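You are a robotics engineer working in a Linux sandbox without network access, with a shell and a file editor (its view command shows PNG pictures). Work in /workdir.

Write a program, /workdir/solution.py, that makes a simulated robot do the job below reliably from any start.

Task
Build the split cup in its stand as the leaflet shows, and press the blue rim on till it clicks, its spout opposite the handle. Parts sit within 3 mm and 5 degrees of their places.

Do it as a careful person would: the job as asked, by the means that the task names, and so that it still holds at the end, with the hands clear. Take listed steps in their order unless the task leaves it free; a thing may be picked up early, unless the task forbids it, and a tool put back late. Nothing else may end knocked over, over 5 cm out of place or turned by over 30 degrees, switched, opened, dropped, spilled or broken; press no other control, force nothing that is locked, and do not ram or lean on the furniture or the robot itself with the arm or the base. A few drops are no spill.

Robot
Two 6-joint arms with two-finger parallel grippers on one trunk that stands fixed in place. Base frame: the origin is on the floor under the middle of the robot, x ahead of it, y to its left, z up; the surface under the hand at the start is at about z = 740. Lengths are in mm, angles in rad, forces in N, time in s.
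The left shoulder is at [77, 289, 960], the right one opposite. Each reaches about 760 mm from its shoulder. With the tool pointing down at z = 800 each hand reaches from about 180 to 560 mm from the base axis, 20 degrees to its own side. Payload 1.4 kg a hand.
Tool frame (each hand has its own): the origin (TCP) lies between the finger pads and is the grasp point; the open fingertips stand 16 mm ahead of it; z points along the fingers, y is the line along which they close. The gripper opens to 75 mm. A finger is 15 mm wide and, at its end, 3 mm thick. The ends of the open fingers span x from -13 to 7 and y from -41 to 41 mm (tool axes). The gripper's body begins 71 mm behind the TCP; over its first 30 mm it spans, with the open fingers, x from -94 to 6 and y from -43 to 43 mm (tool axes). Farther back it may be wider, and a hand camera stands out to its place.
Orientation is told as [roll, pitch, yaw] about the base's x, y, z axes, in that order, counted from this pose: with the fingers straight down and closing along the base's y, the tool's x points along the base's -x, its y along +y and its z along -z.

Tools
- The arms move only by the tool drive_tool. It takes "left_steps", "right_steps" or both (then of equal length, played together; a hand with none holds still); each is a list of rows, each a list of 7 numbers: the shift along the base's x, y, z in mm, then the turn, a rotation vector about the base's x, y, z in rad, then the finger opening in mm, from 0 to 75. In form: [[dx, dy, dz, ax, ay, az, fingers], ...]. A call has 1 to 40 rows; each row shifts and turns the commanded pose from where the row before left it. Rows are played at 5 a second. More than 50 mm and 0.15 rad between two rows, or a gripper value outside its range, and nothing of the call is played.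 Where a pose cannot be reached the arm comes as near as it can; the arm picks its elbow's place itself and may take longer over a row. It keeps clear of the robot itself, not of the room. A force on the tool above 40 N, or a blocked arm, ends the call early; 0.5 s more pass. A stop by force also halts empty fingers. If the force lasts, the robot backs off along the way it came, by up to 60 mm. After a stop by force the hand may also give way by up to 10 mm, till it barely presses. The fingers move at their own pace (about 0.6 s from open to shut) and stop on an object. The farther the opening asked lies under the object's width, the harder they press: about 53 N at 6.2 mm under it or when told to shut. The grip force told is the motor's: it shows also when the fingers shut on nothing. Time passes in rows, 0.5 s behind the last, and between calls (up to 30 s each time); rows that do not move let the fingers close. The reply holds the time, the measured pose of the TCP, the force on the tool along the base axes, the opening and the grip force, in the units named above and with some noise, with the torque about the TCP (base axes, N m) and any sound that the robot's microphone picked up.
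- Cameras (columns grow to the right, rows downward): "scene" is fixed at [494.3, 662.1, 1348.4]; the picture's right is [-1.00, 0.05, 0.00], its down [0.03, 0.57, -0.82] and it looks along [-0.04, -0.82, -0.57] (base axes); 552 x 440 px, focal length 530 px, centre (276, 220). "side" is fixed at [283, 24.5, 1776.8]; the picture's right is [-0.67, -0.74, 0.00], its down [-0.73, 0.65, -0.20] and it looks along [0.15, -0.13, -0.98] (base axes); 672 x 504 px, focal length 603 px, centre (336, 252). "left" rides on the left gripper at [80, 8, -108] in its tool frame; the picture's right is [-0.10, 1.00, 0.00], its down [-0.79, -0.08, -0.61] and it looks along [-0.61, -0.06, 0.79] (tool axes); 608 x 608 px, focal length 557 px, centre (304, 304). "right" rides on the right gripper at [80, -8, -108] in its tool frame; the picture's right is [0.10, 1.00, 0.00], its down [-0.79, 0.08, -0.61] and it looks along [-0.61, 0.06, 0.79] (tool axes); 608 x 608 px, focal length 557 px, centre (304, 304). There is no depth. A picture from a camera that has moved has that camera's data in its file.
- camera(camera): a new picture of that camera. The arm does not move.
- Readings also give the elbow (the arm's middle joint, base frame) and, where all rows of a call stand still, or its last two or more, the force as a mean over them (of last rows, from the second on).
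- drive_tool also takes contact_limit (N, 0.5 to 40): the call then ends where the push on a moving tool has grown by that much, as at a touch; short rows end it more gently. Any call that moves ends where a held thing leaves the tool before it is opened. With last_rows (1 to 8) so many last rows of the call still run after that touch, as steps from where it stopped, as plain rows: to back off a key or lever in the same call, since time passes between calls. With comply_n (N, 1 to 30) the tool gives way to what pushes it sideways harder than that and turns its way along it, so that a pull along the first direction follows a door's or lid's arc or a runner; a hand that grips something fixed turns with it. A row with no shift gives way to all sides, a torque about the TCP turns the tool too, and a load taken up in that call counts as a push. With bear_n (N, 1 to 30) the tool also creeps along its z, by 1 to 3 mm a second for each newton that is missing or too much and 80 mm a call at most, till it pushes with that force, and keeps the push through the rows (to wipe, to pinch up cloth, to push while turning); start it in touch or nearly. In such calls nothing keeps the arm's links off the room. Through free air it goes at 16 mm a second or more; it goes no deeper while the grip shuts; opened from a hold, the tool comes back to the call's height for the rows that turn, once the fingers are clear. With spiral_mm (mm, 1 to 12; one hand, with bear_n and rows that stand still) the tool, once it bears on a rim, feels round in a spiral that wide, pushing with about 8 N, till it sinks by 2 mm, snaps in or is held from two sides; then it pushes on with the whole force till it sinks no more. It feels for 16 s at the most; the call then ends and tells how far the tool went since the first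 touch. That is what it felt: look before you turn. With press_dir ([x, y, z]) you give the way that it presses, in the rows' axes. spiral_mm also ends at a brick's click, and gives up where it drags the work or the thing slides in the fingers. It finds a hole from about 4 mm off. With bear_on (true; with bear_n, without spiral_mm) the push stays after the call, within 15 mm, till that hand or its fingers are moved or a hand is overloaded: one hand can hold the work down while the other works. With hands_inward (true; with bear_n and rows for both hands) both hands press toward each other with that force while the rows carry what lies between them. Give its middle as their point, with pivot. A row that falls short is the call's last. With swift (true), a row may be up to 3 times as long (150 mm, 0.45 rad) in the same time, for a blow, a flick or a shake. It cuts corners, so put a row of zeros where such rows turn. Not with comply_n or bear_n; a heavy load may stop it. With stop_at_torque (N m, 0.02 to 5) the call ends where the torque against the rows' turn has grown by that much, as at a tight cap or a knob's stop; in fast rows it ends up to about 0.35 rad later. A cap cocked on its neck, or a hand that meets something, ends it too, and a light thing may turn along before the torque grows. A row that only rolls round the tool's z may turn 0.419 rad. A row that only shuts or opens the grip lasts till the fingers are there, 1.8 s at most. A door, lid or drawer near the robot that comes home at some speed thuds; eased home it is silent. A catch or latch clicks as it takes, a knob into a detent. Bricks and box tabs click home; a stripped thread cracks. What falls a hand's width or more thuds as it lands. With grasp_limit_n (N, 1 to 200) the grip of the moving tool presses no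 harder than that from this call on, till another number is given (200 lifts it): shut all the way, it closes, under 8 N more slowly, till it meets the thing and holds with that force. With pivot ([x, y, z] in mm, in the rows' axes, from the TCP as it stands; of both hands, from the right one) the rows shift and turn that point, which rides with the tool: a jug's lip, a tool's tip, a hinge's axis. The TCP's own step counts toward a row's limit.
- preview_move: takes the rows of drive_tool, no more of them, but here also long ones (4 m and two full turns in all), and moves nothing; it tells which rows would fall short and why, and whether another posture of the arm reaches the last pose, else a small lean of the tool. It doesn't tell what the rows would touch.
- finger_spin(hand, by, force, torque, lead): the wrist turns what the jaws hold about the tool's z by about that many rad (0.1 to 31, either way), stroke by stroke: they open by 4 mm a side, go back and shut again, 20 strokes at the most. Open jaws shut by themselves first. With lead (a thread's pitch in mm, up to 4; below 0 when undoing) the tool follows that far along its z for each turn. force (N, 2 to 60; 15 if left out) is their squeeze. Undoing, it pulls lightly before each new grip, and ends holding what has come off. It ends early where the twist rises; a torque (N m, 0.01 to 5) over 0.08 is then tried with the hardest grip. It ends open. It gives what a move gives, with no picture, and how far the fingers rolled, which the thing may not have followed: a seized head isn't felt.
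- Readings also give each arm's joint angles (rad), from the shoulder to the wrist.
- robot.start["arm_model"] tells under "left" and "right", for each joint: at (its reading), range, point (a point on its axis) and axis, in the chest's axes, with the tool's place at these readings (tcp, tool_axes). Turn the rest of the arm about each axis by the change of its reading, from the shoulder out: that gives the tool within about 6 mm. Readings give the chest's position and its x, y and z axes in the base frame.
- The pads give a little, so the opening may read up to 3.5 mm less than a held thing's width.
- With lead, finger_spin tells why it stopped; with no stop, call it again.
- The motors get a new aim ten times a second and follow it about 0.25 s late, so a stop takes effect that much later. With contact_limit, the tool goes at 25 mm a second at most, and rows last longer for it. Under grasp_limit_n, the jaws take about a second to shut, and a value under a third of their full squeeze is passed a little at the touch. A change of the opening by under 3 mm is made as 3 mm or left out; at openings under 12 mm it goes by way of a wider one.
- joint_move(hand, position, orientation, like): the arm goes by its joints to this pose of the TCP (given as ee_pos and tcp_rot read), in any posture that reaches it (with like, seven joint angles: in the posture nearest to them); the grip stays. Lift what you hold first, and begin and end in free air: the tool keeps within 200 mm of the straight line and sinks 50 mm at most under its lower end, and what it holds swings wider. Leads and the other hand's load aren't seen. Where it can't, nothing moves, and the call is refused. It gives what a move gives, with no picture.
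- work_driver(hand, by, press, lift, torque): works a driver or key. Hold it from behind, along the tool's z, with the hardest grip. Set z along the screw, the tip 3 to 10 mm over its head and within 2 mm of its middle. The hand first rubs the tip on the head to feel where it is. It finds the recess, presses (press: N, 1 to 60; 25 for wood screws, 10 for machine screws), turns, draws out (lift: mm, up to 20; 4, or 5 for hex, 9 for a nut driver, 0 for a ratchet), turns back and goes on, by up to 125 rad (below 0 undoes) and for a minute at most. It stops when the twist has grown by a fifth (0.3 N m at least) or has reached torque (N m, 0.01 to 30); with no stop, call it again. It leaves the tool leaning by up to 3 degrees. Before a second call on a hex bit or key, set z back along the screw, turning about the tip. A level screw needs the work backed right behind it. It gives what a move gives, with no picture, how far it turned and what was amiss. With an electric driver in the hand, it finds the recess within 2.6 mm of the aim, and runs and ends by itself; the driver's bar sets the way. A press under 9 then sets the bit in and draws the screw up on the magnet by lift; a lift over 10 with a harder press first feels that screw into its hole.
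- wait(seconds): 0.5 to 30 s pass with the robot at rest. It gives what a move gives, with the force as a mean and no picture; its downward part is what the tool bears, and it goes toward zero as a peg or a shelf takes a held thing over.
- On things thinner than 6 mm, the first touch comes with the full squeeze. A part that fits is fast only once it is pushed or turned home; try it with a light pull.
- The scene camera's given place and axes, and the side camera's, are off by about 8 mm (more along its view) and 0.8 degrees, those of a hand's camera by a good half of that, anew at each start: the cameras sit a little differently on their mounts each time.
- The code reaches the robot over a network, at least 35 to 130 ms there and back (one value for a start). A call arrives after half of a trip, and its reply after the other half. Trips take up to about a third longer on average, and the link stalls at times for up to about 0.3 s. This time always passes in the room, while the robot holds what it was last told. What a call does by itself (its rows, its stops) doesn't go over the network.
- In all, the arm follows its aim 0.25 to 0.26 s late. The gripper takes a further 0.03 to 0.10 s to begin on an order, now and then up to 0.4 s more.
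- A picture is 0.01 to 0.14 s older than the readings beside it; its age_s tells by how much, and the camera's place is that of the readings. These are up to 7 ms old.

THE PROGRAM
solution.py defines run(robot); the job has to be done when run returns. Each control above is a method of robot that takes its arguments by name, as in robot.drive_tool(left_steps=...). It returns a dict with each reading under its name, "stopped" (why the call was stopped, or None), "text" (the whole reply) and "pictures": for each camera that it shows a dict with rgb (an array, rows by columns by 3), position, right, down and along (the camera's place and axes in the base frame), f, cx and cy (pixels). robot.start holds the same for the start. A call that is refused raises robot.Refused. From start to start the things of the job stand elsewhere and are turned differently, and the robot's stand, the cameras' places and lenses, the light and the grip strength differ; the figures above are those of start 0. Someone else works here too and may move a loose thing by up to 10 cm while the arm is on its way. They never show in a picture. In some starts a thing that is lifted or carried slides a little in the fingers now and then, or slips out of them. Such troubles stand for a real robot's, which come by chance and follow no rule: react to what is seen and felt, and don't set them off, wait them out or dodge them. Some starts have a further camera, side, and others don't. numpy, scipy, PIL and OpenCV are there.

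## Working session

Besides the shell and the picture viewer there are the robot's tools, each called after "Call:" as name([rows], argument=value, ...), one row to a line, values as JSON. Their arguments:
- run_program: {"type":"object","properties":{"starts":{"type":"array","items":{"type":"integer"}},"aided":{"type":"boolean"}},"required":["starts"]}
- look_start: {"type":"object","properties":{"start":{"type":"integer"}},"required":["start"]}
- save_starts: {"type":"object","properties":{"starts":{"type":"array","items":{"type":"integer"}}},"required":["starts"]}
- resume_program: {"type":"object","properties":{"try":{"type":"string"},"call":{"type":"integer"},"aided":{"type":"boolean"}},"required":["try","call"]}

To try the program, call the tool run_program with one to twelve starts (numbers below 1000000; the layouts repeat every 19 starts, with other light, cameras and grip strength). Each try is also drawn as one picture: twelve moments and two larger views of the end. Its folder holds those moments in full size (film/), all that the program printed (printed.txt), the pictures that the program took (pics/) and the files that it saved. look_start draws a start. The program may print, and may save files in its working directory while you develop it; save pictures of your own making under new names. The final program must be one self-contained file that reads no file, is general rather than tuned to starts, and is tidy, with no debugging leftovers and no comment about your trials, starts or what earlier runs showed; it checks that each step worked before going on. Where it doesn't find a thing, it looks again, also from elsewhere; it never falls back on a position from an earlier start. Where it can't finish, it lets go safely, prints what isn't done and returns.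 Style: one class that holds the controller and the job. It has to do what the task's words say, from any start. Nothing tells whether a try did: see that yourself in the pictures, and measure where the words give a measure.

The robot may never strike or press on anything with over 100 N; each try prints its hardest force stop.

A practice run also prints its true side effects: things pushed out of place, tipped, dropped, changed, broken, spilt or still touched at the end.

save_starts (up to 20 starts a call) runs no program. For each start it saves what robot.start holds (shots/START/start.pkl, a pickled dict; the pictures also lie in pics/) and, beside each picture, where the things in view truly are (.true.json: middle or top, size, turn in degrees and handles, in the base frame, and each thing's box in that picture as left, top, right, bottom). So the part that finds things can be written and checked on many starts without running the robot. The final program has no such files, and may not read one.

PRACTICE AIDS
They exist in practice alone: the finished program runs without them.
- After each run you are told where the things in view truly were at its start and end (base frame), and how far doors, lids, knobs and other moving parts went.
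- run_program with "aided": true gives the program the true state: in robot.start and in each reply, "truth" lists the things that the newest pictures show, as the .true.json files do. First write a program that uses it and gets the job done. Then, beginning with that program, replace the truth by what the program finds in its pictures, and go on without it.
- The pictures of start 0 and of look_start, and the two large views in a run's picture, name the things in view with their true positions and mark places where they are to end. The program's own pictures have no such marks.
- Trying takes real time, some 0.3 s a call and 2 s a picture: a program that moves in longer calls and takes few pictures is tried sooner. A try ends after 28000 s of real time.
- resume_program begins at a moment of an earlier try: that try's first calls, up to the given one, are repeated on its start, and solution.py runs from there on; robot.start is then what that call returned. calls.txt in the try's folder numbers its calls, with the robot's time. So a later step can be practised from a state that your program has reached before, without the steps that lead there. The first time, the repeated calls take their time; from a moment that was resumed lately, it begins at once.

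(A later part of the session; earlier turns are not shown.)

```bash
cd /workdir && ls && wc -l src/*.py && cat s_press.py && ls runs | tail -20
```

```text
bak
base.py
build.py
cup.pkl
dev.py
ed.py
grip.pkl
kin.py
lib.py
list.txt
m2.py
m3.py
m4.py
m_arm.py
m_cup.py
m_rest.py
mont.py
off.py
pics
runs
s_play.py
s_press.py
shots
show.py
solution.py
src
start0
t.py
t_find.py
t_lib.py
tools_list.py
v
vis.py
  215 src/a_geometry.py
  238 src/b_vision.py
  191 src/c_arm.py
  275 src/d_see.py
  172 src/e_move.py
  321 src/f_job.py
  157 src/z_dev.py
 1569 total
def script(b):
    b.let_go("right","cup",GRIPS["rim"][0])
    b.watch("left",b.middle("rim"),(-.7,.7,.3),260)
    say(b.poise("right","rim",(65.5,0,12.8)))
    p0=b.where("right tool")[:3,3]; say(b.where("right tool")[:3,:3])
    for f in (0,5,10,15,20,25,30):
        b.bear("right",f*unit((0,0.17,-1))); b.look("left","cup","rim")
        say(f,b.reply["right_contact_force"],b.where("right tool")[:3,3]-p0,b.true("rim"),b.true("cup"))
        if b.clicks: break
    b.bear("right",np.zeros(3)); b.rise("right",50); b.look("left","cup","rim"); say([t for t in DEV["truth"] if t["name"] in("spout rim","split cup","cup handle")])
002_start0
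003_start7
004_start7
005_start0
005_start4
006_start0
007_start5
008_start1
008_start5
008_start7
009_start5
009_start7
010_start1
010_start5
010_start7
```

```bash
cd /workdir && cat src/a_geometry.py src/b_vision.py
```

```text
"""Builds the split cup in its stand: cup, wide, medium and narrow dividers, handle, rim.

Lengths are in mm, angles in rad, forces in N. Poses are 4 x 4 matrices. A twist is a small shift and turn in the
frame that it moves.
"""
import itertools

import cv2
import numpy as np
from scipy.optimize import linear_sum_assignment
from scipy.spatial import cKDTree
from scipy.spatial.transform import Rotation

X, Y, Z = np.eye(3)


# ---------------------------------------------------------------- rigid poses

def turn(vector):
    return cv2.Rodrigues(np.asarray(vector, float))[0]


def pose(place=(0, 0, 0), rotation=None):
    result = np.eye(4)
    result[:3, 3] = place
    if rotation is not None:
        result[:3, :3] = rotation
    return result


def flat_pose(x, y, z, yaw):
    return pose((x, y, z), turn(yaw * Z))


def inverse(frame):
    return pose(-frame[:3, :3].T @ frame[:3, 3], frame[:3, :3].T)


def carry(frames, points):
    """Points moved by one pose or by a stack of poses."""
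    moved = np.asarray(points, float) @ np.swapaxes(frames[..., :3, :3], -1, -2)
    return moved + (frames[..., :3, 3] if np.ndim(points) == 1 else frames[..., None, :3, 3])


def twist(steps):
    """The poses of one twist or of a stack of twists."""
    steps = np.array(steps, float)
    result = np.tile(np.eye(4), steps.shape[:-1] + (1, 1))
    result[..., :3, :3] = Rotation.from_rotvec(steps[..., 3:]).as_matrix()
    result[..., :3, 3] = steps[..., :3]
    return result


def untwist(frame):
    return np.r_[frame[:3, 3], Rotation.from_matrix(frame[:3, :3]).as_rotvec()]


def adjoint(frame):
    """Maps a twist of a frame to the same twist of its parent."""
    rotation = frame[:3, :3]
    return np.block([[rotation, np.cross(frame[:3, 3], rotation.T).T], [np.zeros((3, 3)), rotation]])


def doubt(shift, angle, frame=None):
    """The covariance of a twist from its standard deviations along and about the axes of a child frame."""
    root = np.diag(np.r_[np.broadcast_to(shift, 3), np.broadcast_to(angle, 3)].astype(float))
    if frame is not None:
        root = adjoint(frame) @ root
    return root @ root.T


def blend(first, last, shares):
    """Poses on the straight way between two poses."""
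    return first @ twist(np.outer(shares, untwist(inverse(first) @ last)))


def unit(vectors):
    vectors = np.asarray(vectors, float)
    return vectors / (np.linalg.norm(vectors, axis=-1, keepdims=True) + 1e-12)


# ---------------------------------------------------------------- shapes

def loft(rings, tube=False, weight=1.0, creases=1.0):
    """A solid skinned over anticlockwise rings: its triangles, and its edges with the normals on both sides."""
    rings = np.asarray(rings, float)
    low = rings if tube else rings[:-1]
    high = np.roll(rings, -1, 0) if tube else rings[1:]
    low2, high2 = np.roll(low, -1, 1), np.roll(high, -1, 1)
    normal = unit(np.cross(high2 - low, high - low2))
    faces = [np.stack(corners, 2).reshape(-1, 3, 3) for corners in ((low, low2, high2), (low, high2, high))]
    if tube:
        before, after = np.roll(normal, 1, 0), normal
    else:
        ends = []
        for ring in (rings[0][::-1], rings[-1]):
            faces.append(np.stack([np.broadcast_to(ring[0], ring[2:].shape), ring[1:-1], ring[2:]], 1))
            ends.append(np.broadcast_to(unit(np.cross(ring, np.roll(ring, -1, 0)).sum(0)), (1,) + ring.shape))
        before, after = np.concatenate([ends[0], normal]), np.concatenate([normal, ends[1]])
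    edges = np.concatenate([np.stack([rings, np.roll(rings, -1, 1), before, after], 2).reshape(-1, 4, 3),
                            np.stack([low, high, normal, np.roll(normal, 1, 1)], 2).reshape(-1, 4, 3)])
    return {"faces": np.concatenate(faces), "edges": edges,
            "weights": np.tile([weight, weight * creases], (len(edges), 1))}


def oval(a, b, z, count=48):
    angle = np.arange(count) * 2 * np.pi / count
    return np.c_[a * np.cos(angle), b * np.sin(angle), np.full(count, float(z))]


def oblong(xs, ys, z):
    (x0, x1), (y0, y1) = sorted(xs), sorted(ys)
    return [(x0, y0, z), (x1, y0, z), (x1, y1, z), (x0, y1, z)]


def block(xs, ys, zs, **options):
    return loft([oblong(xs, ys, z) for z in zs], **options)


def bevelled(xs, ys, zs, bevel):
    rings = []
    for inset, z in ((bevel, zs[0]), (0, zs[0] + bevel), (0, zs[1] - bevel), (bevel, zs[1])):
        x0, x1, y0, y1 = xs[0] + inset, xs[1] - inset, ys[0] + inset, ys[1] - inset
        rings.append([(x0 + bevel, y0, z), (x1 - bevel, y0, z), (x1, y0 + bevel, z), (x1, y1 - bevel, z),
                      (x1 - bevel, y1, z), (x0 + bevel, y1, z), (x0, y1 - bevel, z), (x0, y0 + bevel, z)])
    return loft(rings, creases=0)


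def join(*solids, colour=None, spacing=9.0):
    """One solid out of several, with its corners, its middle and points spread over its edges."""
    whole = {key: np.concatenate([solid[key] for solid in solids]) for key in ("faces", "edges", "weights")}
    corners = np.unique(whole["edges"][:, 0], axis=0)
    points = np.concatenate([np.linspace(a, b, 2 + int(np.linalg.norm(b - a) / spacing))
                             for a, b in whole["edges"][:, :2]])
    points = points[np.unique(np.round(points / spacing), axis=0, return_index=True)[1]]
    return {**whole, "colour": colour, "corners": corners, "points": points,
            "middle": (corners.min(0) + corners.max(0)) / 2}


def cup_solid():
    parts = [loft([oval(67, 55, 0), oval(67, 55, CUP_TOP), oval(64, 52, CUP_TOP), oval(64, 52, CUP_FLOOR)]),
             loft([oblong((-11.3, 11.3), (-70, -54), 31), oblong((-11.3, 11.3), (-70, -54), 65),
                   oblong((-9.5, 9.5), (-68, -59.6), 65), oblong((-9.5, 9.5), (-68, -59.6), 34)])]
    for slot, inner in ((0, 45.3), (22, 42.2), (-22, 42.2), (44, 29.2), (-44, 29.2)):
        for side, end in itertools.product((-1, 1), repeat=2):
            ys = (end * inner, end * (52.5 * np.sqrt(1 - ((slot + 2.6 * side) / 64.5) ** 2)))
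            rib, tip = (slot + 1.8 * side, slot + 3.4 * side), (slot + 3.1 * side, slot + 3.4 * side)
            parts.append(loft([oblong(rib, ys, CUP_FLOOR), oblong(rib, ys, 78), oblong(tip, ys, 80.7)], weight=0.3))
    return join(*parts, colour="grey")


def stand_solid():
    collar = loft([oval(76.6, 64.3, 16), oval(76.6, 64.3, 28.7), oval(71.3, 59, 28.7), oval(68.3, 56.1, 23.5),
                   oval(68.3, 56.1, STAND_FLOOR)], tube=True)
    collar["weights"][collar["edges"][:, :2, 2].max(1) < 20] = 0.3
    return join(block((-85, 85), (-72.3, 72.3), (0.6, 15.5), creases=0.1), collar, colour="grey")


def board_solid():
    """The board with its racks and its post. Its origin lies on its top, under the stand."""
    racks = [block((x + 1.8 * side, x + 8 * side), (RACK_Y - 25, RACK_Y + 25), (0, 22), weight=0.5, creases=0.3)
             for x in RACK_XS for side in (-1, 1)]
    return join(block(*zip(*BOARD_OUTLINE), (-BOARD_THICKNESS, 0), weight=0.3, creases=0.5), *racks,
                block((-341.5, -318.5), (13, 27), (0, 66), weight=0.5, creases=0.3), colour="wood")


def divider_solid(width, colour):
    def plate(*levels):
        return loft([oblong((-1.2, 1.2), (-half, half), z) for half, z in levels], creases=0)
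    half = width / 2
    tab = plate((14, 78), (14, 101), (10, 105))
    tab["weights"][:4] = 0
    return join(plate((half - 4, 0), (half, 5.5), (half, 79)), tab, colour=colour)


def handle_solid():
    return join(bevelled((-8, 8), (-23.5, -10.2), (-36, 35), 1.8), bevelled((-8, 8), (-22.5, 23.2), (22.6, 36), 1.5),
                bevelled((-7.9, 7.9), (17.5, 23.6), (-9.8, 24.6), 0.6), colour="black", spacing=5.0)


def rim_solid():
    parts = [loft([oval(72, 60, 0), oval(72, 60, 11.8), oval(70, 58, 12.8), oval(60.8, 48.8, 12.8),
                   oval(60.8, 48.8, 9.8), oval(69, 57, 9.8), oval(69, 57, 0)], tube=True, creases=0.15)]
    lip = np.array([(-34.8, 46, 13.3), (34.8, 46, 13.3), (11.8, 87, 28.6), (-11.8, 87, 28.6)])
    parts.append(loft([lip - 2 * Z, lip], creases=0.2))
    wall = np.array([[(32.5, 46, 13.3), (34.8, 46, 13.3), (11.8, 87, 28.6), (9.5, 87, 28.6)],
                     [(31.8, 42, 24.8), (34.1, 42, 24.8), (12, 85.5, 31.5), (9.7, 85.5, 31.5)]])
    parts += [loft(rings, weight=0.5, creases=0.3) for rings in (wall, wall[:, ::-1] * (-1, 1, 1))]
    return join(*parts, colour="blue")


def hand_solid(opening, swell=0.0):
    """The gripper in its tool frame. Only the fingers' edges are fit to pictures."""
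    parts = [block((-95, 8), (-46, 46), (-88, -56), weight=0), block((-71, -17), (-27, 27), (-200, -88), weight=0)]
    for side in (-1, 1):
        parts.append(loft([oblong((back - swell, front + swell), (side * (opening / 2 + inner - swell * (opening > 20)),
                                                                 side * (opening / 2 + outer + swell)), z + swell)
                           for z, back, front, inner, outer in FINGER], creases=0))
    return {"colour": "black", "middle": np.zeros(3),
            **{key: np.concatenate([part[key] for part in parts]) for key in parts[0]}}


TABLE_TOP = 740
BOARD_OUTLINE, BOARD_THICKNESS = ((-410, -115), (410, 215)), 9
STAND_FLOOR = 18
CUP_FLOOR, CUP_TOP = 3, 84
RACK_XS, RACK_Y = (150, 190, 230, 270, 310), -35
# Sections of a finger: z, its two edges in x, its inner and outer face in y.
FINGER = ((-57, -90, 3.1, 4.7, 27), (-46, -84, 3.8, 3.6, 24.5), (-28, -45, 4.7, 2, 16), (-10, -28, 5.7, 0.6, 7.5),
          (13, -8, 7, 0, 2.6), (16, -4, 5.5, 0.1, 2.4))
DIVIDERS = {"wide divider": (102, "yellow"), "first medium divider": (95, "teal"),
            "second medium divider": (95, "teal"), "first narrow divider": (71, "pink"),
            "second narrow divider": (71, "pink")}
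SOLIDS = {"board": board_solid(), "stand": stand_solid(), "cup": cup_solid(), "handle": handle_solid(),
          "rim": rim_solid(), **{name: divider_solid(*kind) for name, kind in DIVIDERS.items()}}


# ---------------------------------------------------------------- fitting shapes to pictures

COLOURS = {  # hue and its half width, range of saturation, range of brightness, how much an edge must leave the colour
    "yellow": (49, 16, 0.66, 2, 0.1, 9, 0.6),
    "teal": (170, 42, 0.20, 2, 0.05, 9, 0.6),
    "pink": (346, 26, 0.28, 2, 0.08, 9, 0.6),
    "blue": (222, 24, 0.22, 2, 0.04, 9, 0.6),
    "wood": (35, 14, 0.22, 0.80, 0.1, 9, 0.3),
    "black": (0, 999, -1, 0.36, -1, 0.66, 0.6),
    "grey": (0, 999, -1, 0.33, 0.2, 9, 0.0),
}
GRAZING = 0.14  # a face seen more flatly than this loses its colour


def white_of(rgb):
    """The colour cast of a picture: the colour of its palest large areas, scaled to a mean of one."""
    pixels = cv2.resize(np.asarray(rgb), (96, 96), interpolation=cv2.INTER_AREA).reshape(-1, 3).astype(float)
    pixels = pixels[(pixels.min(1) > 35) & (pixels.max(1) < 245)]
    warmth = pixels[:, 0] / pixels[:, 2]
    low, high = np.percentile(warmth, (8, 35))
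    white = pixels[(warmth >= low) & (warmth <= high)].mean(0)
    return white / white.mean()


def camera_pose(picture):
    axes = np.transpose([picture[key] for key in ("right", "down", "along")])
    return pose(picture["position"], Rotation.from_matrix(axes).as_matrix())


def make_view(camera, picture, white):
    """A picture made ready for fitting. Its 'free' pixels are those that the robot does not cover."""
    tone = cv2.GaussianBlur((picture["rgb"] / white).astype(np.float32), (0, 0), 0.7)
    light = tone.mean(2)
    return {"camera": camera, "f": float(picture["f"]),
            "centre": np.array([picture["cx"], picture["cy"]], np.float32) - 0.5,
            "tone": np.dstack([light, tone[..., 0] - tone[..., 1], 1.5 * (tone[..., 2] - light)]),
            "hsv": cv2.cvtColor(tone / np.float32(np.percentile(tone[::4, ::4].max(2), 80) + 1), cv2.COLOR_RGB2HSV),
            "free": np.ones(light.shape, np.uint8)}


def colour_map(view, colour):
    """How well each pixel has a named colour, from 0 to 1."""
    if colour not in view:
        hue, width, pale, vivid, dark, bright, _ = COLOURS[colour]
        h, s, v = np.moveaxis(view["hsv"], 2, 0)
        view[colour] = np.clip(0.5 + np.minimum.reduce([
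            (width - np.abs((h - hue + 180) % 360 - 180)) / 10, (s - pale) / 0.12, (vivid - s) / 0.12,
            (v - dark) / 0.06, (bright - v) / 0.25]), 0, 1).astype(np.float32)
    return view[colour]


def project(view, points):
    """Pixels of points given in the camera's frame."""
    return points[..., :2] / np.maximum(points[..., 2:], 5.0) * view["f"] + view["centre"]


def pixel_values(image, pixels, margin=0):
    """The values of an image at some pixels; zero outside it."""
    column, row = np.moveaxis(np.rint(pixels).astype(int), -1, 0)
    height, width = image.shape
    inside = (column >= margin) & (column < width - margin) & (row >= margin) & (row < height - margin)
    return image[row * inside, column * inside] * inside


def cover(view, points):
    """Mark the pixels of a convex body, given in the camera's frame, as covered."""
    if points[:, 2].max() > 20:
        cv2.fillConvexPoly(view["free"], cv2.convexHull(np.rint(project(view, points)).astype(np.int32)), 0)


def hidden(points, faces):
    """Which points lie behind a triangle, all in the camera's frame."""
    sides = np.cross(np.roll(faces, -1, 1), np.roll(faces, -2, 1))
    volume = np.einsum("ij,ij->i", faces[:, 0], sides[:, 0])
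    front = volume < -1e-3
    share = (sides[front] / volume[front, None, None]) @ points.T
    return ((share.min(1) > 0) & (share.sum(1) > 1 + 0.6 / np.linalg.norm(points, axis=1))).any(0)


def outline(view, solid, frame, others=(), spacing=6.0, masked=True):
    """Samples of the visible edges of a solid whose pose in the camera's frame is given."""
    edges = solid["edges"]
    least, most = np.sort(np.einsum("ijk,ik->ij", edges[:, 2:], unit(inverse(frame)[:3, 3] - edges[:, 0]))).T
    sharp = np.einsum("ij,ij->i", edges[:, 2], edges[:, 3]) < 0.93
    border = (most > GRAZING) & (least < GRAZING * sharp)
    weight = np.select([border, (most > 0) & (least < 0), sharp & (least > 0)],
                       [solid["weights"][:, 0] * np.where(least < 0, 1, 0.6),
                        solid["weights"][:, 0] * np.where(sharp, 0.6, 1), solid["weights"][:, 1]])
    ends = carry(frame, edges[:, :2])
    pixels = project(view, ends)
    length = np.minimum(np.linalg.norm(pixels[:, 1] - pixels[:, 0], axis=1), 900) / spacing
    length *= (weight > 0) & (ends[:, :, 2].max(1) > 30)
    total = np.cumsum(length)
    marks = np.arange(0.5, total[-1])
    index = np.searchsorted(total, marks)
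    share = ((total[index] - marks) / length[index])[:, None]
    points = edges[index, 0] * share + edges[index, 1] * (1 - share)
    seen = carry(frame, points)
    keep = seen[:, 2] > 30
    if masked:
        keep &= pixel_values(view["free"], project(view, seen), 3) > 0
    for other, place in ((solid, frame), *others):
        keep[keep] = ~hidden(seen[keep], carry(place, other["faces"]))
    index = index[keep]
    return {"points": points[keep], "along": unit(edges[index, 1] - edges[index, 0]), "weight": weight[index],
            "outward": edges[index, 2:].sum(1) * border[index, None], "colour": solid["colour"]}


def slopes(view, samples, frame):
    """Pixels and image normals of edge samples, and how they move along these with a twist of the solid."""
    seen = carry(frame, samples["points"])
    pixels = project(view, seen)
    tangent = unit(project(view, carry(frame, samples["points"] + 0.1 * samples["along"])) - pixels)
    normal = np.c_[-tangent[:, 1], tangent[:, 0]]
    pull = np.c_[normal, -(normal * seen[:, :2]).sum(1) / seen[:, 2]] * view["f"] / seen[:, 2:] @ frame[:3, :3]
    sign = np.where((pull * samples["outward"]).sum(1) < 0, -1, 1)[:, None]
    return pixels, normal * sign, np.c_[pull, np.cross(samples["points"], pull)] * sign


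def steps_near(view, samples, pixels, normal, reach):
    """Offsets and strengths (0 to 1) of the colour steps along each normal."""
    offsets = np.arange(-reach - 2, reach + 3, dtype=float)
    grid = pixels[:, None] + normal[:, None] * offsets[:, None]
    profile = np.mean([cv2.remap(view["tone"], (grid + aside * normal[:, None, ::-1] * (1, -1)).astype(np.float32),
                                 None, cv2.INTER_LINEAR, borderMode=cv2.BORDER_REPLICATE)
                       for aside in (-1.5, 0, 1.5)], 0)
    rise = np.linalg.norm(profile[:, 2:] - profile[:, :-2], axis=2)
    left, middle, right = rise[:, :-2], rise[:, 1:-1], rise[:, 2:]
    peak = (middle > left) & (middle >= right)
    place = offsets[2:-2] + peak * 0.5 * (right - left) / np.maximum(2 * middle - left - right, 1e-6)
    floor = np.maximum(0.25 * cv2.dilate(middle, np.ones((1, 9))), 0.05 * (profile[:, 2:-2, 0] + 40))
    member = cv2.remap(colour_map(view, samples["colour"]), grid.astype(np.float32), None, cv2.INTER_LINEAR)
    gate = np.sqrt(np.abs(member[:, :-4] * (1 - COLOURS[samples["colour"]][-1] * member[:, 4:])))
    gate[~samples["outward"].any(1)] = 1
    return place, gate * peak * middle ** 2 / (middle ** 2 + floor ** 2)


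def fit(view, solid, frame, mean, spread, others, spacing, reaches=(9, 5, 3)):
    """Pull a solid's pose in the camera's frame onto the picture's edges, given a mean and covariance for it."""
    prior = np.linalg.inv(spread)
    for reach in reaches:
        samples = outline(view, solid, frame, others, spacing)
        if len(samples["weight"]) < 10:
            return {"frame": mean, "quality": 0.0, "evidence": -np.inf}
        pixels, normal, jacobian = slopes(view, samples, frame)
        place, strength = steps_near(view, samples, pixels, normal, reach)
        offset, step = untwist(inverse(mean) @ frame), np.zeros(6)
        for width in np.geomspace(reach / 2.5, max(reach / 6, 0.8), 8):
            odds = strength ** 2 * np.exp(-0.5 * ((place - (jacobian @ step)[:, None]) / width) ** 2)
            total = odds.sum(1) + 1e-9
            sure = total / (total + 0.15)
            weighted = jacobian.T * sure * samples["weight"] * spacing / (24 * width ** 2)
            step = np.linalg.solve(weighted @ jacobian + prior,
                                   weighted @ ((odds * place).sum(1) / total) - prior @ offset)
        frame = frame @ twist(step)
    surprise = (offset + step) @ prior @ (offset + step)
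    return {"frame": frame, "quality": np.average(sure, weights=samples["weight"]), "surprise": surprise,
            "evidence": samples["weight"] @ (sure - 0.33) - 0.1 * surprise, "information": weighted @ jacobian}


def edge_maps(view, colour, blur):
    """The strength of edges beside a colour for eight directions, spread over so many pixels."""
    if (colour, blur) not in view:
        tone = cv2.GaussianBlur(view["tone"], (0, 0), 0.6)
        dx, dy = cv2.Sobel(tone, -1, 1, 0) / 4, cv2.Sobel(tone, -1, 0, 1) / 4
        xx, yy, xy = (dx * dx).sum(2), (dy * dy).sum(2), (dx * dy).sum(2)
        power = np.hypot(xx - yy, 2 * xy) / (tone[..., 0] + 40) ** 2
        strength = power / (power + 0.07 ** 2) * view["free"] * cv2.dilate(colour_map(view, colour), np.ones((3, 3)))
        angle = np.arctan2(2 * xy, xx - yy)
        disc = cv2.getStructuringElement(cv2.MORPH_ELLIPSE, (2 * blur + 1,) * 2)
        maps = np.array([cv2.GaussianBlur(cv2.dilate(strength * np.exp(5 * (np.cos(angle - k * np.pi / 4) - 1)), disc),
                                          (0, 0), 0.6 * blur) for k in range(8)], np.float32)
        maps -= 0.4 * np.roll(maps, 4, 0)
        maps[:, view["free"] == 0] = 0.15
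        view[colour, blur] = np.pad(maps, ((0, 0), (1, 1), (1, 1)), constant_values=0.15)
    return view[colour, blur]


def scores(view, samples, frames, blur, count=90):
    """How well edge samples lie on the picture's edges for each of many like poses in the camera's frame."""
    maps = edge_maps(view, samples["colour"], blur)
    total = np.cumsum(samples["weight"])
    chosen = np.searchsorted(total, (np.arange(count) + 0.5) / count * total[-1])
    normal = slopes(view, samples, frames[len(frames) // 2])[1][chosen]
    layer = np.rint(np.arctan2(normal[:, 1], normal[:, 0]) * 8 / np.pi).astype(int) % 8
    pixels = project(view, carry(frames, samples["points"][chosen]).astype(np.float32)) + 1.5
    column = np.clip(pixels[..., 0], 0, maps.shape[2] - 1).astype(np.int32)
    row = np.clip(pixels[..., 1], 0, maps.shape[1] - 1).astype(np.int32)
    return maps[layer, row, column].mean(1)


def fit_near(view, solid, mean, spread, others=()):
    """The best fit of a solid within the doubt about its pose, or None where too little of it is in view."""
    spacing = np.clip(3 * view["f"] / max(np.linalg.norm(carry(mean, solid["middle"])), 50), 2, 6)
    samples = outline(view, solid, mean, others, spacing)
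    if samples["weight"].sum() < 20:
        return None
    jacobian = slopes(view, samples, mean)[2]
    stray = np.sqrt(np.percentile(np.einsum("ij,jk,ik->i", jacobian, spread, jacobian), 90))
    starts = [mean]
    if stray > 2.5:
        random, root = np.random.default_rng(0), np.linalg.cholesky(spread)
        best = np.zeros((1, 6))
        for scale, blur, count in ((1.3, 7 if stray > 12 else 3, 6000), (0.4, 3, 3000), (0.15, 3, 2000)):
            draws = best[random.integers(len(best), size=count)] + scale * random.standard_normal((count, 6))
            score = scores(view, samples, mean @ twist(draws @ root.T), blur) - 0.001 * (draws ** 2).sum(1)
            best = draws[np.argsort(-score)[:20]]
        starts.append(mean @ twist(root @ best[0]))
    return max((fit(view, solid, start, mean, spread, others, spacing) for start in starts),
               key=lambda result: result["evidence"])


def sweep(view, solid, ground, rests, places, keep=6):
    """The likeliest poses on a ground frame, seen from the camera, of a solid that lies in one of some ways."""
    found = []
    for rest in rests:
        middles = carry(ground, places + carry(rest, solid["middle"]) * Z)
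        size = int(np.ptp(solid["corners"], axis=0).max() * view["f"] / max(np.median(middles[:, 2]), 200)) | 1
        share = cv2.blur(colour_map(view, solid["colour"]) * view["free"], (size, size))
        likely = places[(pixel_values(share, project(view, middles)) > 0.05) & (middles[:, 2] > 80)]
        tiles = np.unique(likely[:, :2] // 170, axis=0, return_inverse=True)[1].ravel()
        for tile, yaw in itertools.product(np.unique(tiles), np.radians(np.arange(0, 360, 10))):
            frames = np.tile(pose(rotation=turn(yaw * Z)) @ rest, ((tiles == tile).sum(), 1, 1))
            frames[:, :3, 3] += likely[tiles == tile]
            typical = ground @ frames.mean(0)
            scale = view["f"] / np.linalg.norm(typical[:3, 3])
            samples = outline(view, solid, typical, spacing=7 * scale, masked=False)
            score = scores(view, samples, ground @ frames, int(np.clip(round(3.5 * scale), 1, 7)), 60)
            found.append((score.max(), frames[score.argmax()]))
    best = []
    for _, frame in sorted(found, key=lambda pair: -pair[0]):
        if all(np.abs(carry(frame, solid["corners"]) - carry(other, solid["corners"])).max() > 25 for other in best):
            best.append(frame)
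        if len(best) == keep:
            break
    return best
```

```bash
cd /workdir && cat src/c_arm.py src/d_see.py
```

```text
# ---------------------------------------------------------------- the arms

SIDES = {"left": 1, "right": -1}
OTHER = {"left": "right", "right": "left"}
SHOULDER = np.array([60.0, 300.0, 960.0])
SHOULDER_OFFSET, UPPER_ARM, FOREARM, WRIST_LINK = 20.0, 264.0, np.array([245.0, 0, 60.0]), 74.0
WRIST_TO_TOOL = pose((166.3, 0, -44), np.array([[0, 0, 1], [0, 1, 0], [-1, 0, 0]]))
JOINT_LOW = np.array([-1.7, -1.2, 0.50, -1.50, -1.50, -2.03])
JOINT_HIGH = np.array([1.7, 2.0, 2.75, 1.50, 1.50, 2.03])
FRICTION_LAG = np.array([0.006, 0.020, 0.014, 0.011, 0.011, 0.007])  # how far a moving joint trails its command
BACKLASH = np.array([0.0025, 0.001, 0.001, 0, 0.001, 0])
LEAST_STEP = np.array([0.002, 0.006, 0.007, 0.004, 0.004, 0.004])  # how far it slips once it breaks free
STIFFNESS = np.array([80.0, 70.0, 80.0, 20.0, 10.0, 10.0]) * 1000  # N mm per rad
HAND_BODIES = [np.array(list(itertools.product(*sides)), float) for sides in (
    ((-94, -61, -27, 6), (-44, -15, 15, 44), (-62, -90)), ((-72, -44, -16), (-28, 0, 28), (-95, -130, -170)),
    ((-15, 20, 45, 66), (-9, 9), (-108, -122)), ((68, 102), (-22, 0, 22), (-100, -134)))]


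def hinge(axis, angles, offset):
    """A stack of poses that shift by an offset and then turn about a coordinate axis."""
    result = np.tile(pose(offset), np.shape(angles) + (1, 1))
    a, b = (axis + 1) % 3, (axis + 2) % 3
    result[..., a, a] = result[..., b, b] = np.cos(angles)
    result[..., b, a] = np.sin(angles)
    result[..., a, b] = -np.sin(angles)
    return result


def links(hand, joints):
    """The frames of an arm's six links and of its tool."""
    q = np.moveaxis(np.asarray(joints, float), -1, 0)
    return list(itertools.accumulate([
        hinge(2, q[0], SHOULDER * (1, SIDES[hand], 1)), hinge(1, q[1], SHOULDER_OFFSET * X),
        hinge(1, q[2] - np.pi / 2, UPPER_ARM * Z), hinge(1, q[3], FOREARM), hinge(2, q[4], WRIST_LINK * X),
        hinge(0, q[5], (0, 0, 0)), WRIST_TO_TOOL], np.matmul))


def tool_at(hand, joints):
    return links(hand, joints)[-1]


def joints_for(hand, tools):
    """Joint angles, elbow up, for one tool pose or a stack. Out of reach the elbow is straight."""
    wrist = tools @ inverse(WRIST_TO_TOOL)
    x, y, z = np.moveaxis(wrist[..., :3, 3] - SHOULDER * (1, SIDES[hand], 1), -1, 0)
    swing = np.arctan2(y, x)
    axes = hinge(2, -swing, (0, 0, 0)) @ wrist
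    pitch = np.arctan2(-axes[..., 2, 0], axes[..., 0, 0])
    out, up = np.hypot(x, y) - SHOULDER_OFFSET - WRIST_LINK * np.cos(pitch), z + WRIST_LINK * np.sin(pitch)
    forearm = np.linalg.norm(FOREARM)
    bend = np.arccos(np.clip((out ** 2 + up ** 2 - UPPER_ARM ** 2 - forearm ** 2) / (2 * UPPER_ARM * forearm), -1, 1))
    shoulder = np.arctan2(out, up) - np.arctan2(forearm * np.sin(bend), UPPER_ARM + forearm * np.cos(bend))
    elbow = bend + np.arctan2(FOREARM[2], FOREARM[0])
    return np.stack([swing, shoulder, elbow, pitch - shoulder - elbow + np.pi / 2,
                     np.arcsin(np.clip(axes[..., 1, 0], -1, 1)), np.arctan2(-axes[..., 1, 2], axes[..., 1, 1])], -1)


def slack(joints):
    """How far the joints are from their nearest limit."""
    return np.minimum(joints - JOINT_LOW, JOINT_HIGH - joints).min(-1)


def tool_jacobian(hand, joints):
    """The tool's twist for each joint."""
    frames = links(hand, joints)
    back = inverse(frames[-1])
    return np.transpose([adjoint(back @ frame)[:, 3 + axis] for frame, axis in zip(frames, (2, 1, 1, 1, 2, 0))])


def camera_mount(hand):
    along = unit((-0.609, -0.060 * SIDES[hand], 0.791))
    down = unit(np.cross(along, (-0.098 * SIDES[hand], 0.995, 0)))
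    return pose((80, 8 * SIDES[hand], -108), np.c_[np.cross(down, along), down, along])


def finger_points(opening, side, zs, swell=0.0):
    """Points round a finger at some places along it, in the tool frame."""
    sections = np.array(FINGER, float)
    points = []
    for z in zs:
        back, front, inner, outer = (np.interp(z, sections[:, 0], column) for column in sections.T[1:])
        points += [(x, side * (opening / 2 + y), z + swell) for y in (inner - swell, outer + swell)
                   for x in np.linspace(back - swell, front + swell, 2 + int((front - back) / 22))]
    return np.array(points)


def hand_points(opening):
    """Points on the fingers, and on the rest of the gripper, camera and wrist, in the tool frame."""
    fingers = [finger_points(opening, side, (16, 13, 7, 0, -8, -18, -30, -46, -57)) for side in (-1, 1)]
    return np.concatenate(fingers), np.concatenate(HAND_BODIES)


def arm_bodies(hand, joints):
    """Points round the forearm and the wrist, for one posture or a stack."""
    frames = links(hand, joints)
    sleeve = [(x, y, z + x * FOREARM[2] / FOREARM[0]) for x in np.linspace(-35, 275, 8) for y in (-40, 40)
              for z in (-35, 35)]
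    return [carry(frames[2], sleeve), carry(frames[3], list(itertools.product((35, 105), (-38, 38), (-35, 30, 95))))]


def arm_points(hand, joints, opening):
    """Points on the hand and along the arm, for one posture or a stack."""
    fingers, body = hand_points(opening)
    return np.concatenate([carry(tool_at(hand, joints), np.r_[fingers[::4], body]), *arm_bodies(hand, joints)], -2)


def make_gauge(shift, angle, frame=np.eye(4)):
    """Maps a twist of the tool to multiples of tolerances along and about the axes of a frame that rides on it."""
    return adjoint(inverse(frame)) / np.r_[np.broadcast_to(shift, 3), np.broadcast_to(angle, 3)][:, None]


def relief_cells(points):
    cells = np.rint((points[..., :2] - RELIEF_GRID[0, 0, :2]) / RELIEF_CELL).astype(int)
    return tuple(np.moveaxis(np.clip(cells, 0, np.array(RELIEF_GRID.shape[:2]) - 1), -1, 0))


def headroom(heights, clouds):
    """How far each cloud of points stays above a height map."""
    return (clouds[..., 2] - heights[relief_cells(clouds)]).min(-1)


RELIEF_CELL = 2
RELIEF_GRID = np.moveaxis(np.mgrid[100:900:RELIEF_CELL, -750:750:RELIEF_CELL, TABLE_TOP:TABLE_TOP + 1], 0, -1)[:, :, 0]
TRUNK_FRONT = 130
REST = {hand: pose((290, 400 * side, 1010), turn(0.35 * side * Z) @ turn((np.pi - 0.3) * Y))
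        for hand, side in SIDES.items()}
RAISE = np.array([0, -1.0, 0.3, 0, 0, 0])  # a change of posture that lifts the whole hand
TRAVEL_STEP = np.array([0.06, 0.07, 0.08, 0.10, 0.11, 0.13])
JOINT_SETS = np.array(list(itertools.product((0, 1), repeat=6)))[1:]
AIM = unit((0, -0.14, 1))  # the line of sight of a hand's camera that passes well clear of its fingers
OUTLOOKS = twist([np.r_[0, 0, 0, (Rotation.from_euler("ZYZ", angles, degrees=True)
                                  * Rotation.from_rotvec(np.cross(AIM, Z))).as_rotvec()]
                  for angles in itertools.product(range(0, 360, 15), range(112, 180, 13), range(0, 360, 20))])


# ---------------------------------------------------------------- ways to hold the parts

PAD = np.array([0.0, 0.0, 9.0])  # the middle of the fingers' rounded ends, in the tool frame
TIP_RADIUS = 7
PRESSERS = np.array([pose(rotation=turn((roll, 0, 0)) @ turn((0, np.pi - pitch, 0)) @ turn((0, 0, yaw)))
                     for roll in np.radians(range(-40, 41, 10)) for pitch in np.radians(range(0, 51, 5))
                     for yaw in np.radians(range(-90, 91, 15))])


def pinches(point, closing, inward, leans, width, opening, merit=0.0, centred=0.0):
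    """Grips with the pads on a point, the fingers leaning by some degrees about the line on which they close.

    With centred, the fingers' cross section that far behind the point is centred on it.
    """
    result = []
    for side, lean in itertools.product((-1, 1), np.radians(leans)):
        y = side * unit(closing)
        across = np.cross(y, inward)
        axes = turn(-lean * y) @ np.c_[across, y, inward]
        aside = centred * (np.tan(np.radians(43) - lean) - np.tan(lean)) / 2
        result.append({"tool": pose(point + aside * across - axes @ PAD, axes), "width": width, "opening": opening,
                       "away": -inward, "merit": merit - 0.25 * (lean - 0.35) ** 2})
    return result


def round_pinches(a, b, z, degrees, **options):
    return [grip for t in np.radians(degrees) for grip in
            pinches(np.array([a * np.cos(t), b * np.sin(t), z]), (b * np.cos(t), a * np.sin(t), 0), -Z, **options)]


def cup_grips():
    wall = {"leans": range(-10, 51, 10), "centred": 12}
    return (round_pinches(65, 53, 70, (0, 180), width=4, opening=24, **wall)
            + round_pinches(65, 53, 70, (-16, 16, 164, 196), width=4, opening=18, merit=-0.04, **wall)
            + round_pinches(65, 50.2, 70, (90,), width=10, opening=28, merit=-0.08, **wall))


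def rim_grips():
    return round_pinches(66, 54, 9, range(-216, 37, 12), leans=range(-10, 51, 10), width=12, opening=28, centred=3)


def handle_grips():
    grips = []
    for side in (-1, 1):
        grips += pinches(np.array([2 * side, 3.5, 29.3]), Z, -side * X, range(0, 46, 15), 13.4, 30, centred=5)
        for z in (4, -14):
            grips += pinches(np.array([2 * side, -16.8, z]), Y, -side * X, range(-30, 51, 10), 13.3, 28)
    for z in (-24, 29):
        grips += pinches(np.array([0, -13.0, z]), X, -Y, range(-30, 61, 15), 16, 34, merit=-0.05)
    return grips


GRIPS = {"cup": cup_grips(), "rim": rim_grips(), "handle": handle_grips(),
         **dict.fromkeys(DIVIDERS, pinches(88 * Z, X, -Z, range(0, 66, 5), 2.4, 18))}


# ---------------------------------------------------------------- the job

def resting(name, *turns):
    """Poses in which a part lies on the plane z = 0, with its middle over the origin."""
    frames = []
    for degrees in turns:
        rotation = turn(np.radians(degrees))
        lowest = (SOLIDS[name]["corners"] @ rotation[2]).min()
        frames.append(pose(-rotation @ SOLIDS[name]["middle"] * (1, 1, 0) - lowest * Z, rotation))
    return frames


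RESTS = {"stand": resting("stand", 0 * X), "cup": resting("cup", 0 * X), "rim": resting("rim", 0 * X),
         "handle": resting("handle", 90 * Y, -90 * Y, 90 * X),
         **{name: resting(name, 90 * Y) for name in DIVIDERS}}
HALF_TURN = flat_pose(0, 0, 0, np.pi)
NODES = [f"{hand} {part}" for hand in SIDES for part in ("joints", "tool")] + [*SIDES, "scene", "side", *SOLIDS]
SPAN = {name: slice(6 * index, 6 * index + 6) for index, name in enumerate(NODES)}
WANDER = doubt(1.2, 0.006, pose((0, 0, -100)))  # how far a hand strays from what its calibrated joints tell
GOOD_FIT = 0.40
HOVER = 60

# In the leaflet's order: what each part goes into, its pose there, and how far above that pose it first meets it.
GOALS = {"cup": ("stand", pose(STAND_FLOOR * Z), 12.5),
         **{name: ("cup", pose((slot, 0, CUP_FLOOR)), 79) for name, slot in zip(DIVIDERS, (0, 22, -22, 44, -44))},
         "handle": ("cup", pose((0, -84.3, 43.6)), 31.5),
         "rim": ("cup", pose(74.2 * Z), 10)}
ENTRY = {**dict.fromkeys(GOALS, pose()), "handle": pose((0, 20.5, -9.8))}  # the end of each part that enters first
AIMING = {**dict.fromkeys(DIVIDERS, ((0.8, 1.8, 4), (0.03, 0.03, 0.016))),  # how well it has to be aimed
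          "cup": ((1.5, 1.5, 4), (0.04, 0.04, 0.02)), "handle": ((1.4, 1.0, 4), (0.04, 0.04, 0.04)),
          "rim": ((1.0, 1.0, 4), (0.03, 0.03, 0.02))}
WATCH_FROM = {**dict.fromkeys(GOALS, (-0.5, 0.7, 0.65)), "cup": (-0.8, 0.5, 0.6), "handle": (-0.6, 0.7, 0.5)}


class CupBuilder:
    """Keeps a Kalman estimate of the arms' errors, the cameras and the things, and does the job with it."""

    def __init__(self, robot):
        self.robot = robot
        self.reply = robot.start
        self.joints = {hand: self.read_joints(hand) for hand in SIDES}
        self.command, self.came_from = dict(self.joints), dict(self.joints)
        self.lead = {hand: np.outer((-1, 1), FRICTION_LAG) for hand in SIDES}
        self.opening = dict.fromkeys(SIDES, 75.0)
        self.offsets = {hand: np.zeros(6) for hand in SIDES}
        self.parent, self.local = {}, {}
        self.covariance = np.zeros((6 * len(NODES),) * 2)
        pictures = robot.start["pictures"]
        self.white = {camera: white_of(picture["rgb"]) for camera, picture in pictures.items()}
        self.fixed = [camera for camera in ("side", "scene") if camera in pictures]
        for camera in self.fixed:
            self.assume(camera, None, camera_pose(pictures[camera]), doubt((7, 7, 14), 0.012))
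        self.told_mount = {hand: inverse(camera_pose(pictures[hand])) @ tool_at(hand, self.joints[hand]) for hand in SIDES}
        for hand in SIDES:
            span = SPAN[f"{hand} joints"]
            self.covariance[span, span] = np.diag([0.02, 0.02, 0.02, 0.035, 0.035, 0.06]) ** 2
            self.assume(f"{hand} tool", f"{hand} joints", pose(), WANDER)
            self.assume(hand, f"{hand} tool", camera_mount(hand), doubt((3, 3, 6), 0.007))
        self.done = []
        self.clicks = 0

    # ------------------------------------------------------------ the estimate

    def read_joints(self, hand):
        angles, side = self.reply[f"{hand}_joint angles"], SIDES[hand]
        return np.array([-side * angles[0], angles[1], angles[3], angles[4], side * (angles[5] - np.pi / 2),
                         -side * angles[6]])

    def posture(self, hand):
        return self.joints[hand] + self.offsets[hand]

    def locate(self, name):
        """The pose of a node in the base frame, and its twist for each error of the estimate."""
        jacobian = np.zeros((6, len(self.covariance)))
        if name is None:
            return pose(), jacobian
        if name.endswith("joints"):
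            hand = name.split()[0]
            jacobian[:, SPAN[name]] = tool_jacobian(hand, self.posture(hand))
            return tool_at(hand, self.posture(hand)), jacobian
        frame, jacobian = self.locate(self.parent[name])
        jacobian = adjoint(inverse(self.local[name])) @ jacobian
        jacobian[:, SPAN[name]] += np.eye(6)
        return frame @ self.local[name], jacobian

    def relate(self, name, base):
        (frame, jacobian), (origin, drift) = self.locate(name), self.locate(base)
        frame = inverse(origin) @ frame
        return frame, jacobian - adjoint(inverse(frame)) @ drift

    def where(self, name, base=None):
        return self.relate(name, base)[0]

    def spread(self, name, base):
        jacobian = self.relate(name, base)[1]
        return jacobian @ self.covariance @ jacobian.T

    def assume(self, name, parent, frame, spread, jacobian=0.0):
        """Give a node a new pose on a parent. Its error is new too, but for what the jacobian carries over."""
        change = np.eye(len(self.covariance))
        change[SPAN[name]] = jacobian
        self.covariance = change @ self.covariance @ change.T
        self.covariance[SPAN[name], SPAN[name]] += spread
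        self.parent[name], self.local[name] = parent, frame

    def attach(self, name, parent, spread):
        """Let a thing go with another from now on, and add some doubt about its pose."""
        frame, jacobian = self.relate(name, parent)
        self.assume(name, parent, frame, spread, jacobian)

    def correct(self, jacobian, spread, shift, information):
        """Take in a fit that shifted a relative pose, whose doubt was spread, and added information about it."""
        gain = self.covariance @ jacobian.T
        errors = gain @ np.linalg.solve(spread, shift)
        self.covariance -= gain @ np.linalg.solve(np.eye(6) + information @ spread, information) @ gain.T
        self.covariance = (self.covariance + self.covariance.T) / 2
        for name in self.local:
            self.local[name] = self.local[name] @ twist(errors[SPAN[name]])
        for hand in SIDES:
            self.offsets[hand] = self.offsets[hand] + errors[SPAN[f"{hand} joints"]]

    def absorb(self, reply):
        """Take in the readings of a move."""
        self.reply = reply
        self.clicks += "click" in reply["text"].lower()
        for hand in SIDES:
            self.update_joints(hand, self.read_joints(hand))
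            if self.held(hand) and f"({hand} hand): the held thing left" in reply["text"]:
                self.attach(self.held(hand), "board", doubt(10, 0.15))

    def update_joints(self, hand, motors):
        """The links trail their motors by the backlash. The farther they went, the less is known of the wander."""
        joints, tool = np.clip(self.came_from[hand], motors - BACKLASH, motors + BACKLASH), f"{hand} tool"
        kept = np.exp(-np.linalg.norm(joints - self.joints[hand]) / 0.6)
        self.joints[hand] = self.came_from[hand] = joints
        self.assume(tool, self.parent[tool], twist(kept * untwist(self.local[tool])), (1 - kept ** 2) * WANDER,
                    kept * np.eye(len(self.covariance))[SPAN[tool]])

    # ------------------------------------------------------------ seeing

    def width(self, hand):
        return self.reply[f"{hand}_gripper_width"]

    def held(self, hand):
        return next((name for name in SOLIDS if self.parent.get(name) == f"{hand} tool"), None)

    def things(self):
        return [name for name in SOLIDS if name in self.local]

    def view(self, camera, picture=None):
        """A new picture, or a given one, with the robot masked out."""
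        if picture is None:
            picture = self.robot.camera(camera=camera)["pictures"][camera]
            if camera in SIDES:
                self.update_joints(camera, joints_for(camera, camera_pose(picture) @ self.told_mount[camera]))
        view = make_view(camera, picture, self.white[camera])
        for hand in SIDES:
            tool = self.where(f"{hand} tool", camera)
            swell = 1.2 + min(np.sqrt(np.trace(self.spread(f"{hand} tool", camera)[:3, :3])) / 2, 4)
            bodies = [finger_points(self.width(hand), side, (near[0], far[0]), swell)
                      for side in (-1, 1) for near, far in zip(FINGER, FINGER[1:])]
            bodies += [body + (swell + 2) * np.sign(body - body.mean(0))
                       for body in HAND_BODIES[:1 if hand == camera else None]]
            for body in bodies:
                cover(view, carry(tool, body))
            if hand != camera:
                for body in arm_bodies(hand, self.posture(hand)):
                    cover(view, carry(self.where(None, camera), body))
        return view

    def calibrate(self, hand):
        """Find how a hand's camera sits on its mount from the fingers in its first picture."""
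        view = make_view(hand, self.robot.start["pictures"][hand], self.white[hand])
        self.accept(self.examine(view, f"{hand} tool", hand_solid(self.width(hand))))

    def examine(self, view, name, solid=None):
        """Fit a thing to a picture near where it is believed to be."""
        solid, camera = solid or SOLIDS[name], view["camera"]
        mean, jacobian = self.relate(name, camera)
        middle = carry(mean, solid["middle"])
        distance = np.linalg.norm(middle)
        sight_line = pose(solid["middle"], mean[:3, :3].T @ turn(np.cross(Z, unit(middle))))
        noise = doubt(np.array([0.0012, 0.0012, 0.007]) * distance, 0.003 + 1e-5 * distance, sight_line)
        spread = jacobian @ self.covariance @ jacobian.T + noise
        others = [(SOLIDS[other], self.where(other, camera)) for other in self.things() if other != name]
        result = fit_near(view, solid, mean, spread, others)
        return result and {**result, "name": name, "jacobian": jacobian, "spread": spread,
                           "shift": untwist(inverse(mean) @ result["frame"])}

    def accept(self, result):
        """Take in a good fit. Tells whether it was good, or None if the thing was not in view."""
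        if result is None:
            return None
        good = result["quality"] > GOOD_FIT and result["surprise"] < 60
        if good:
            self.correct(result["jacobian"], result["spread"], result["shift"], result["information"])
        return bool(good)

    def sight(self, view, name):
        return self.accept(self.examine(view, name))

    def forget(self, name):
        self.parent.pop(name, None)
        self.local.pop(name, None)

    def choose(self, view, name, guesses):
        """Adopt the guess (parent, pose, doubt) about a thing that a picture bears out best, if any."""
        trials = []
        for guess in guesses:
            self.assume(name, *guess)
            result = self.examine(view, name)
            if result and result["quality"] > GOOD_FIT and result["evidence"] > 6:
                trials.append((result["evidence"], guess))
        if trials:
            self.assume(name, *max(trials, key=lambda trial: trial[0])[1])
        if not (trials and self.sight(view, name)):
            self.forget(name)
        return name in self.local

    def ground_level(self, places):
        """The height of the board or the table at places in the board's frame."""
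        low, high = BOARD_OUTLINE
        return np.where(((places[..., :2] > low) & (places[..., :2] < high)).all(-1), 0.0, -BOARD_THICKNESS)

    def search(self, view, name):
        """Look for a thing all over a picture."""
        self.forget(name)
        if name == "stand":
            parent, level = None, (6, 6, 3)
            places = np.mgrid[300:800:6, -450:450:6, 0:1].reshape(3, -1).T + (TABLE_TOP + BOARD_THICKNESS) * Z
        else:
            parent, level = "board", (6, 6, 0.3)
            places = np.mgrid[-620:620:6, -340:220:6, 0:1].reshape(3, -1).T.astype(float)
            places[:, 2] = self.ground_level(places)
        frames = sweep(view, SOLIDS[name], self.where(parent, view["camera"]), RESTS[name], places)
        if name == "cup":
            frames = [frame @ flip for frame in frames[:4] for flip in (pose(), HALF_TURN)]
        return self.choose(view, name, [(parent, frame, doubt(level, (0.003, 0.003, 0.12), pose(
            SOLIDS[name]["middle"], frame[:3, :3].T))) for frame in frames])

    def search_board(self, view):
        """Look for the stand, and for the board with its racks round it."""
        if not self.search(view, "stand"):
            return False
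        frame, jacobian = self.locate("stand")
        flip = HALF_TURN if frame[0, 1] < 0 else pose()
        self.assume("board", None, frame @ flip, doubt((2, 2, 0.1), (1e-3, 1e-3, 0.01)), adjoint(flip) @ jacobian)
        self.assume("stand", None, frame @ flip, 0.0, adjoint(flip) @ jacobian)
        self.attach("stand", "board", 0.0)
        if self.sight(view, "board"):
            return True
        self.forget("stand")
        self.forget("board")
        return False

    def search_racks(self, view):
        """Tell by the colours of their tabs which of the missing dividers stand in which free racks."""
        missing = [name for name in DIVIDERS if name not in self.local]
        taken = [self.where(name, "board")[:3, 3] for name in DIVIDERS if name in self.local]
        racks = [pose((x, RACK_Y, 0)) for x in RACK_XS
                 if all(np.linalg.norm(place - (x, RACK_Y, 0)) > 25 for place in taken)]
        if not missing or not racks:
            return
        tab = list(itertools.product([0], (-7, 0, 7), (86, 93, 100)))
        pixels = project(view, carry(self.where("board", view["camera"]) @ racks, tab))
        votes = np.array([pixel_values(colour_map(view, DIVIDERS[name][1]) * view["free"], pixels).mean(1)
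                          for name in missing])
        for index, rack in zip(*linear_sum_assignment(-votes)):
            if votes[index, rack] > 0.5:
                self.assume(missing[index], "board", racks[rack], doubt((0.8, 3, 0.3), (0.004, 0.03, 0.015)))
        for name in missing:
            if name in self.local and not self.sight(view, name):
                self.forget(name)
```

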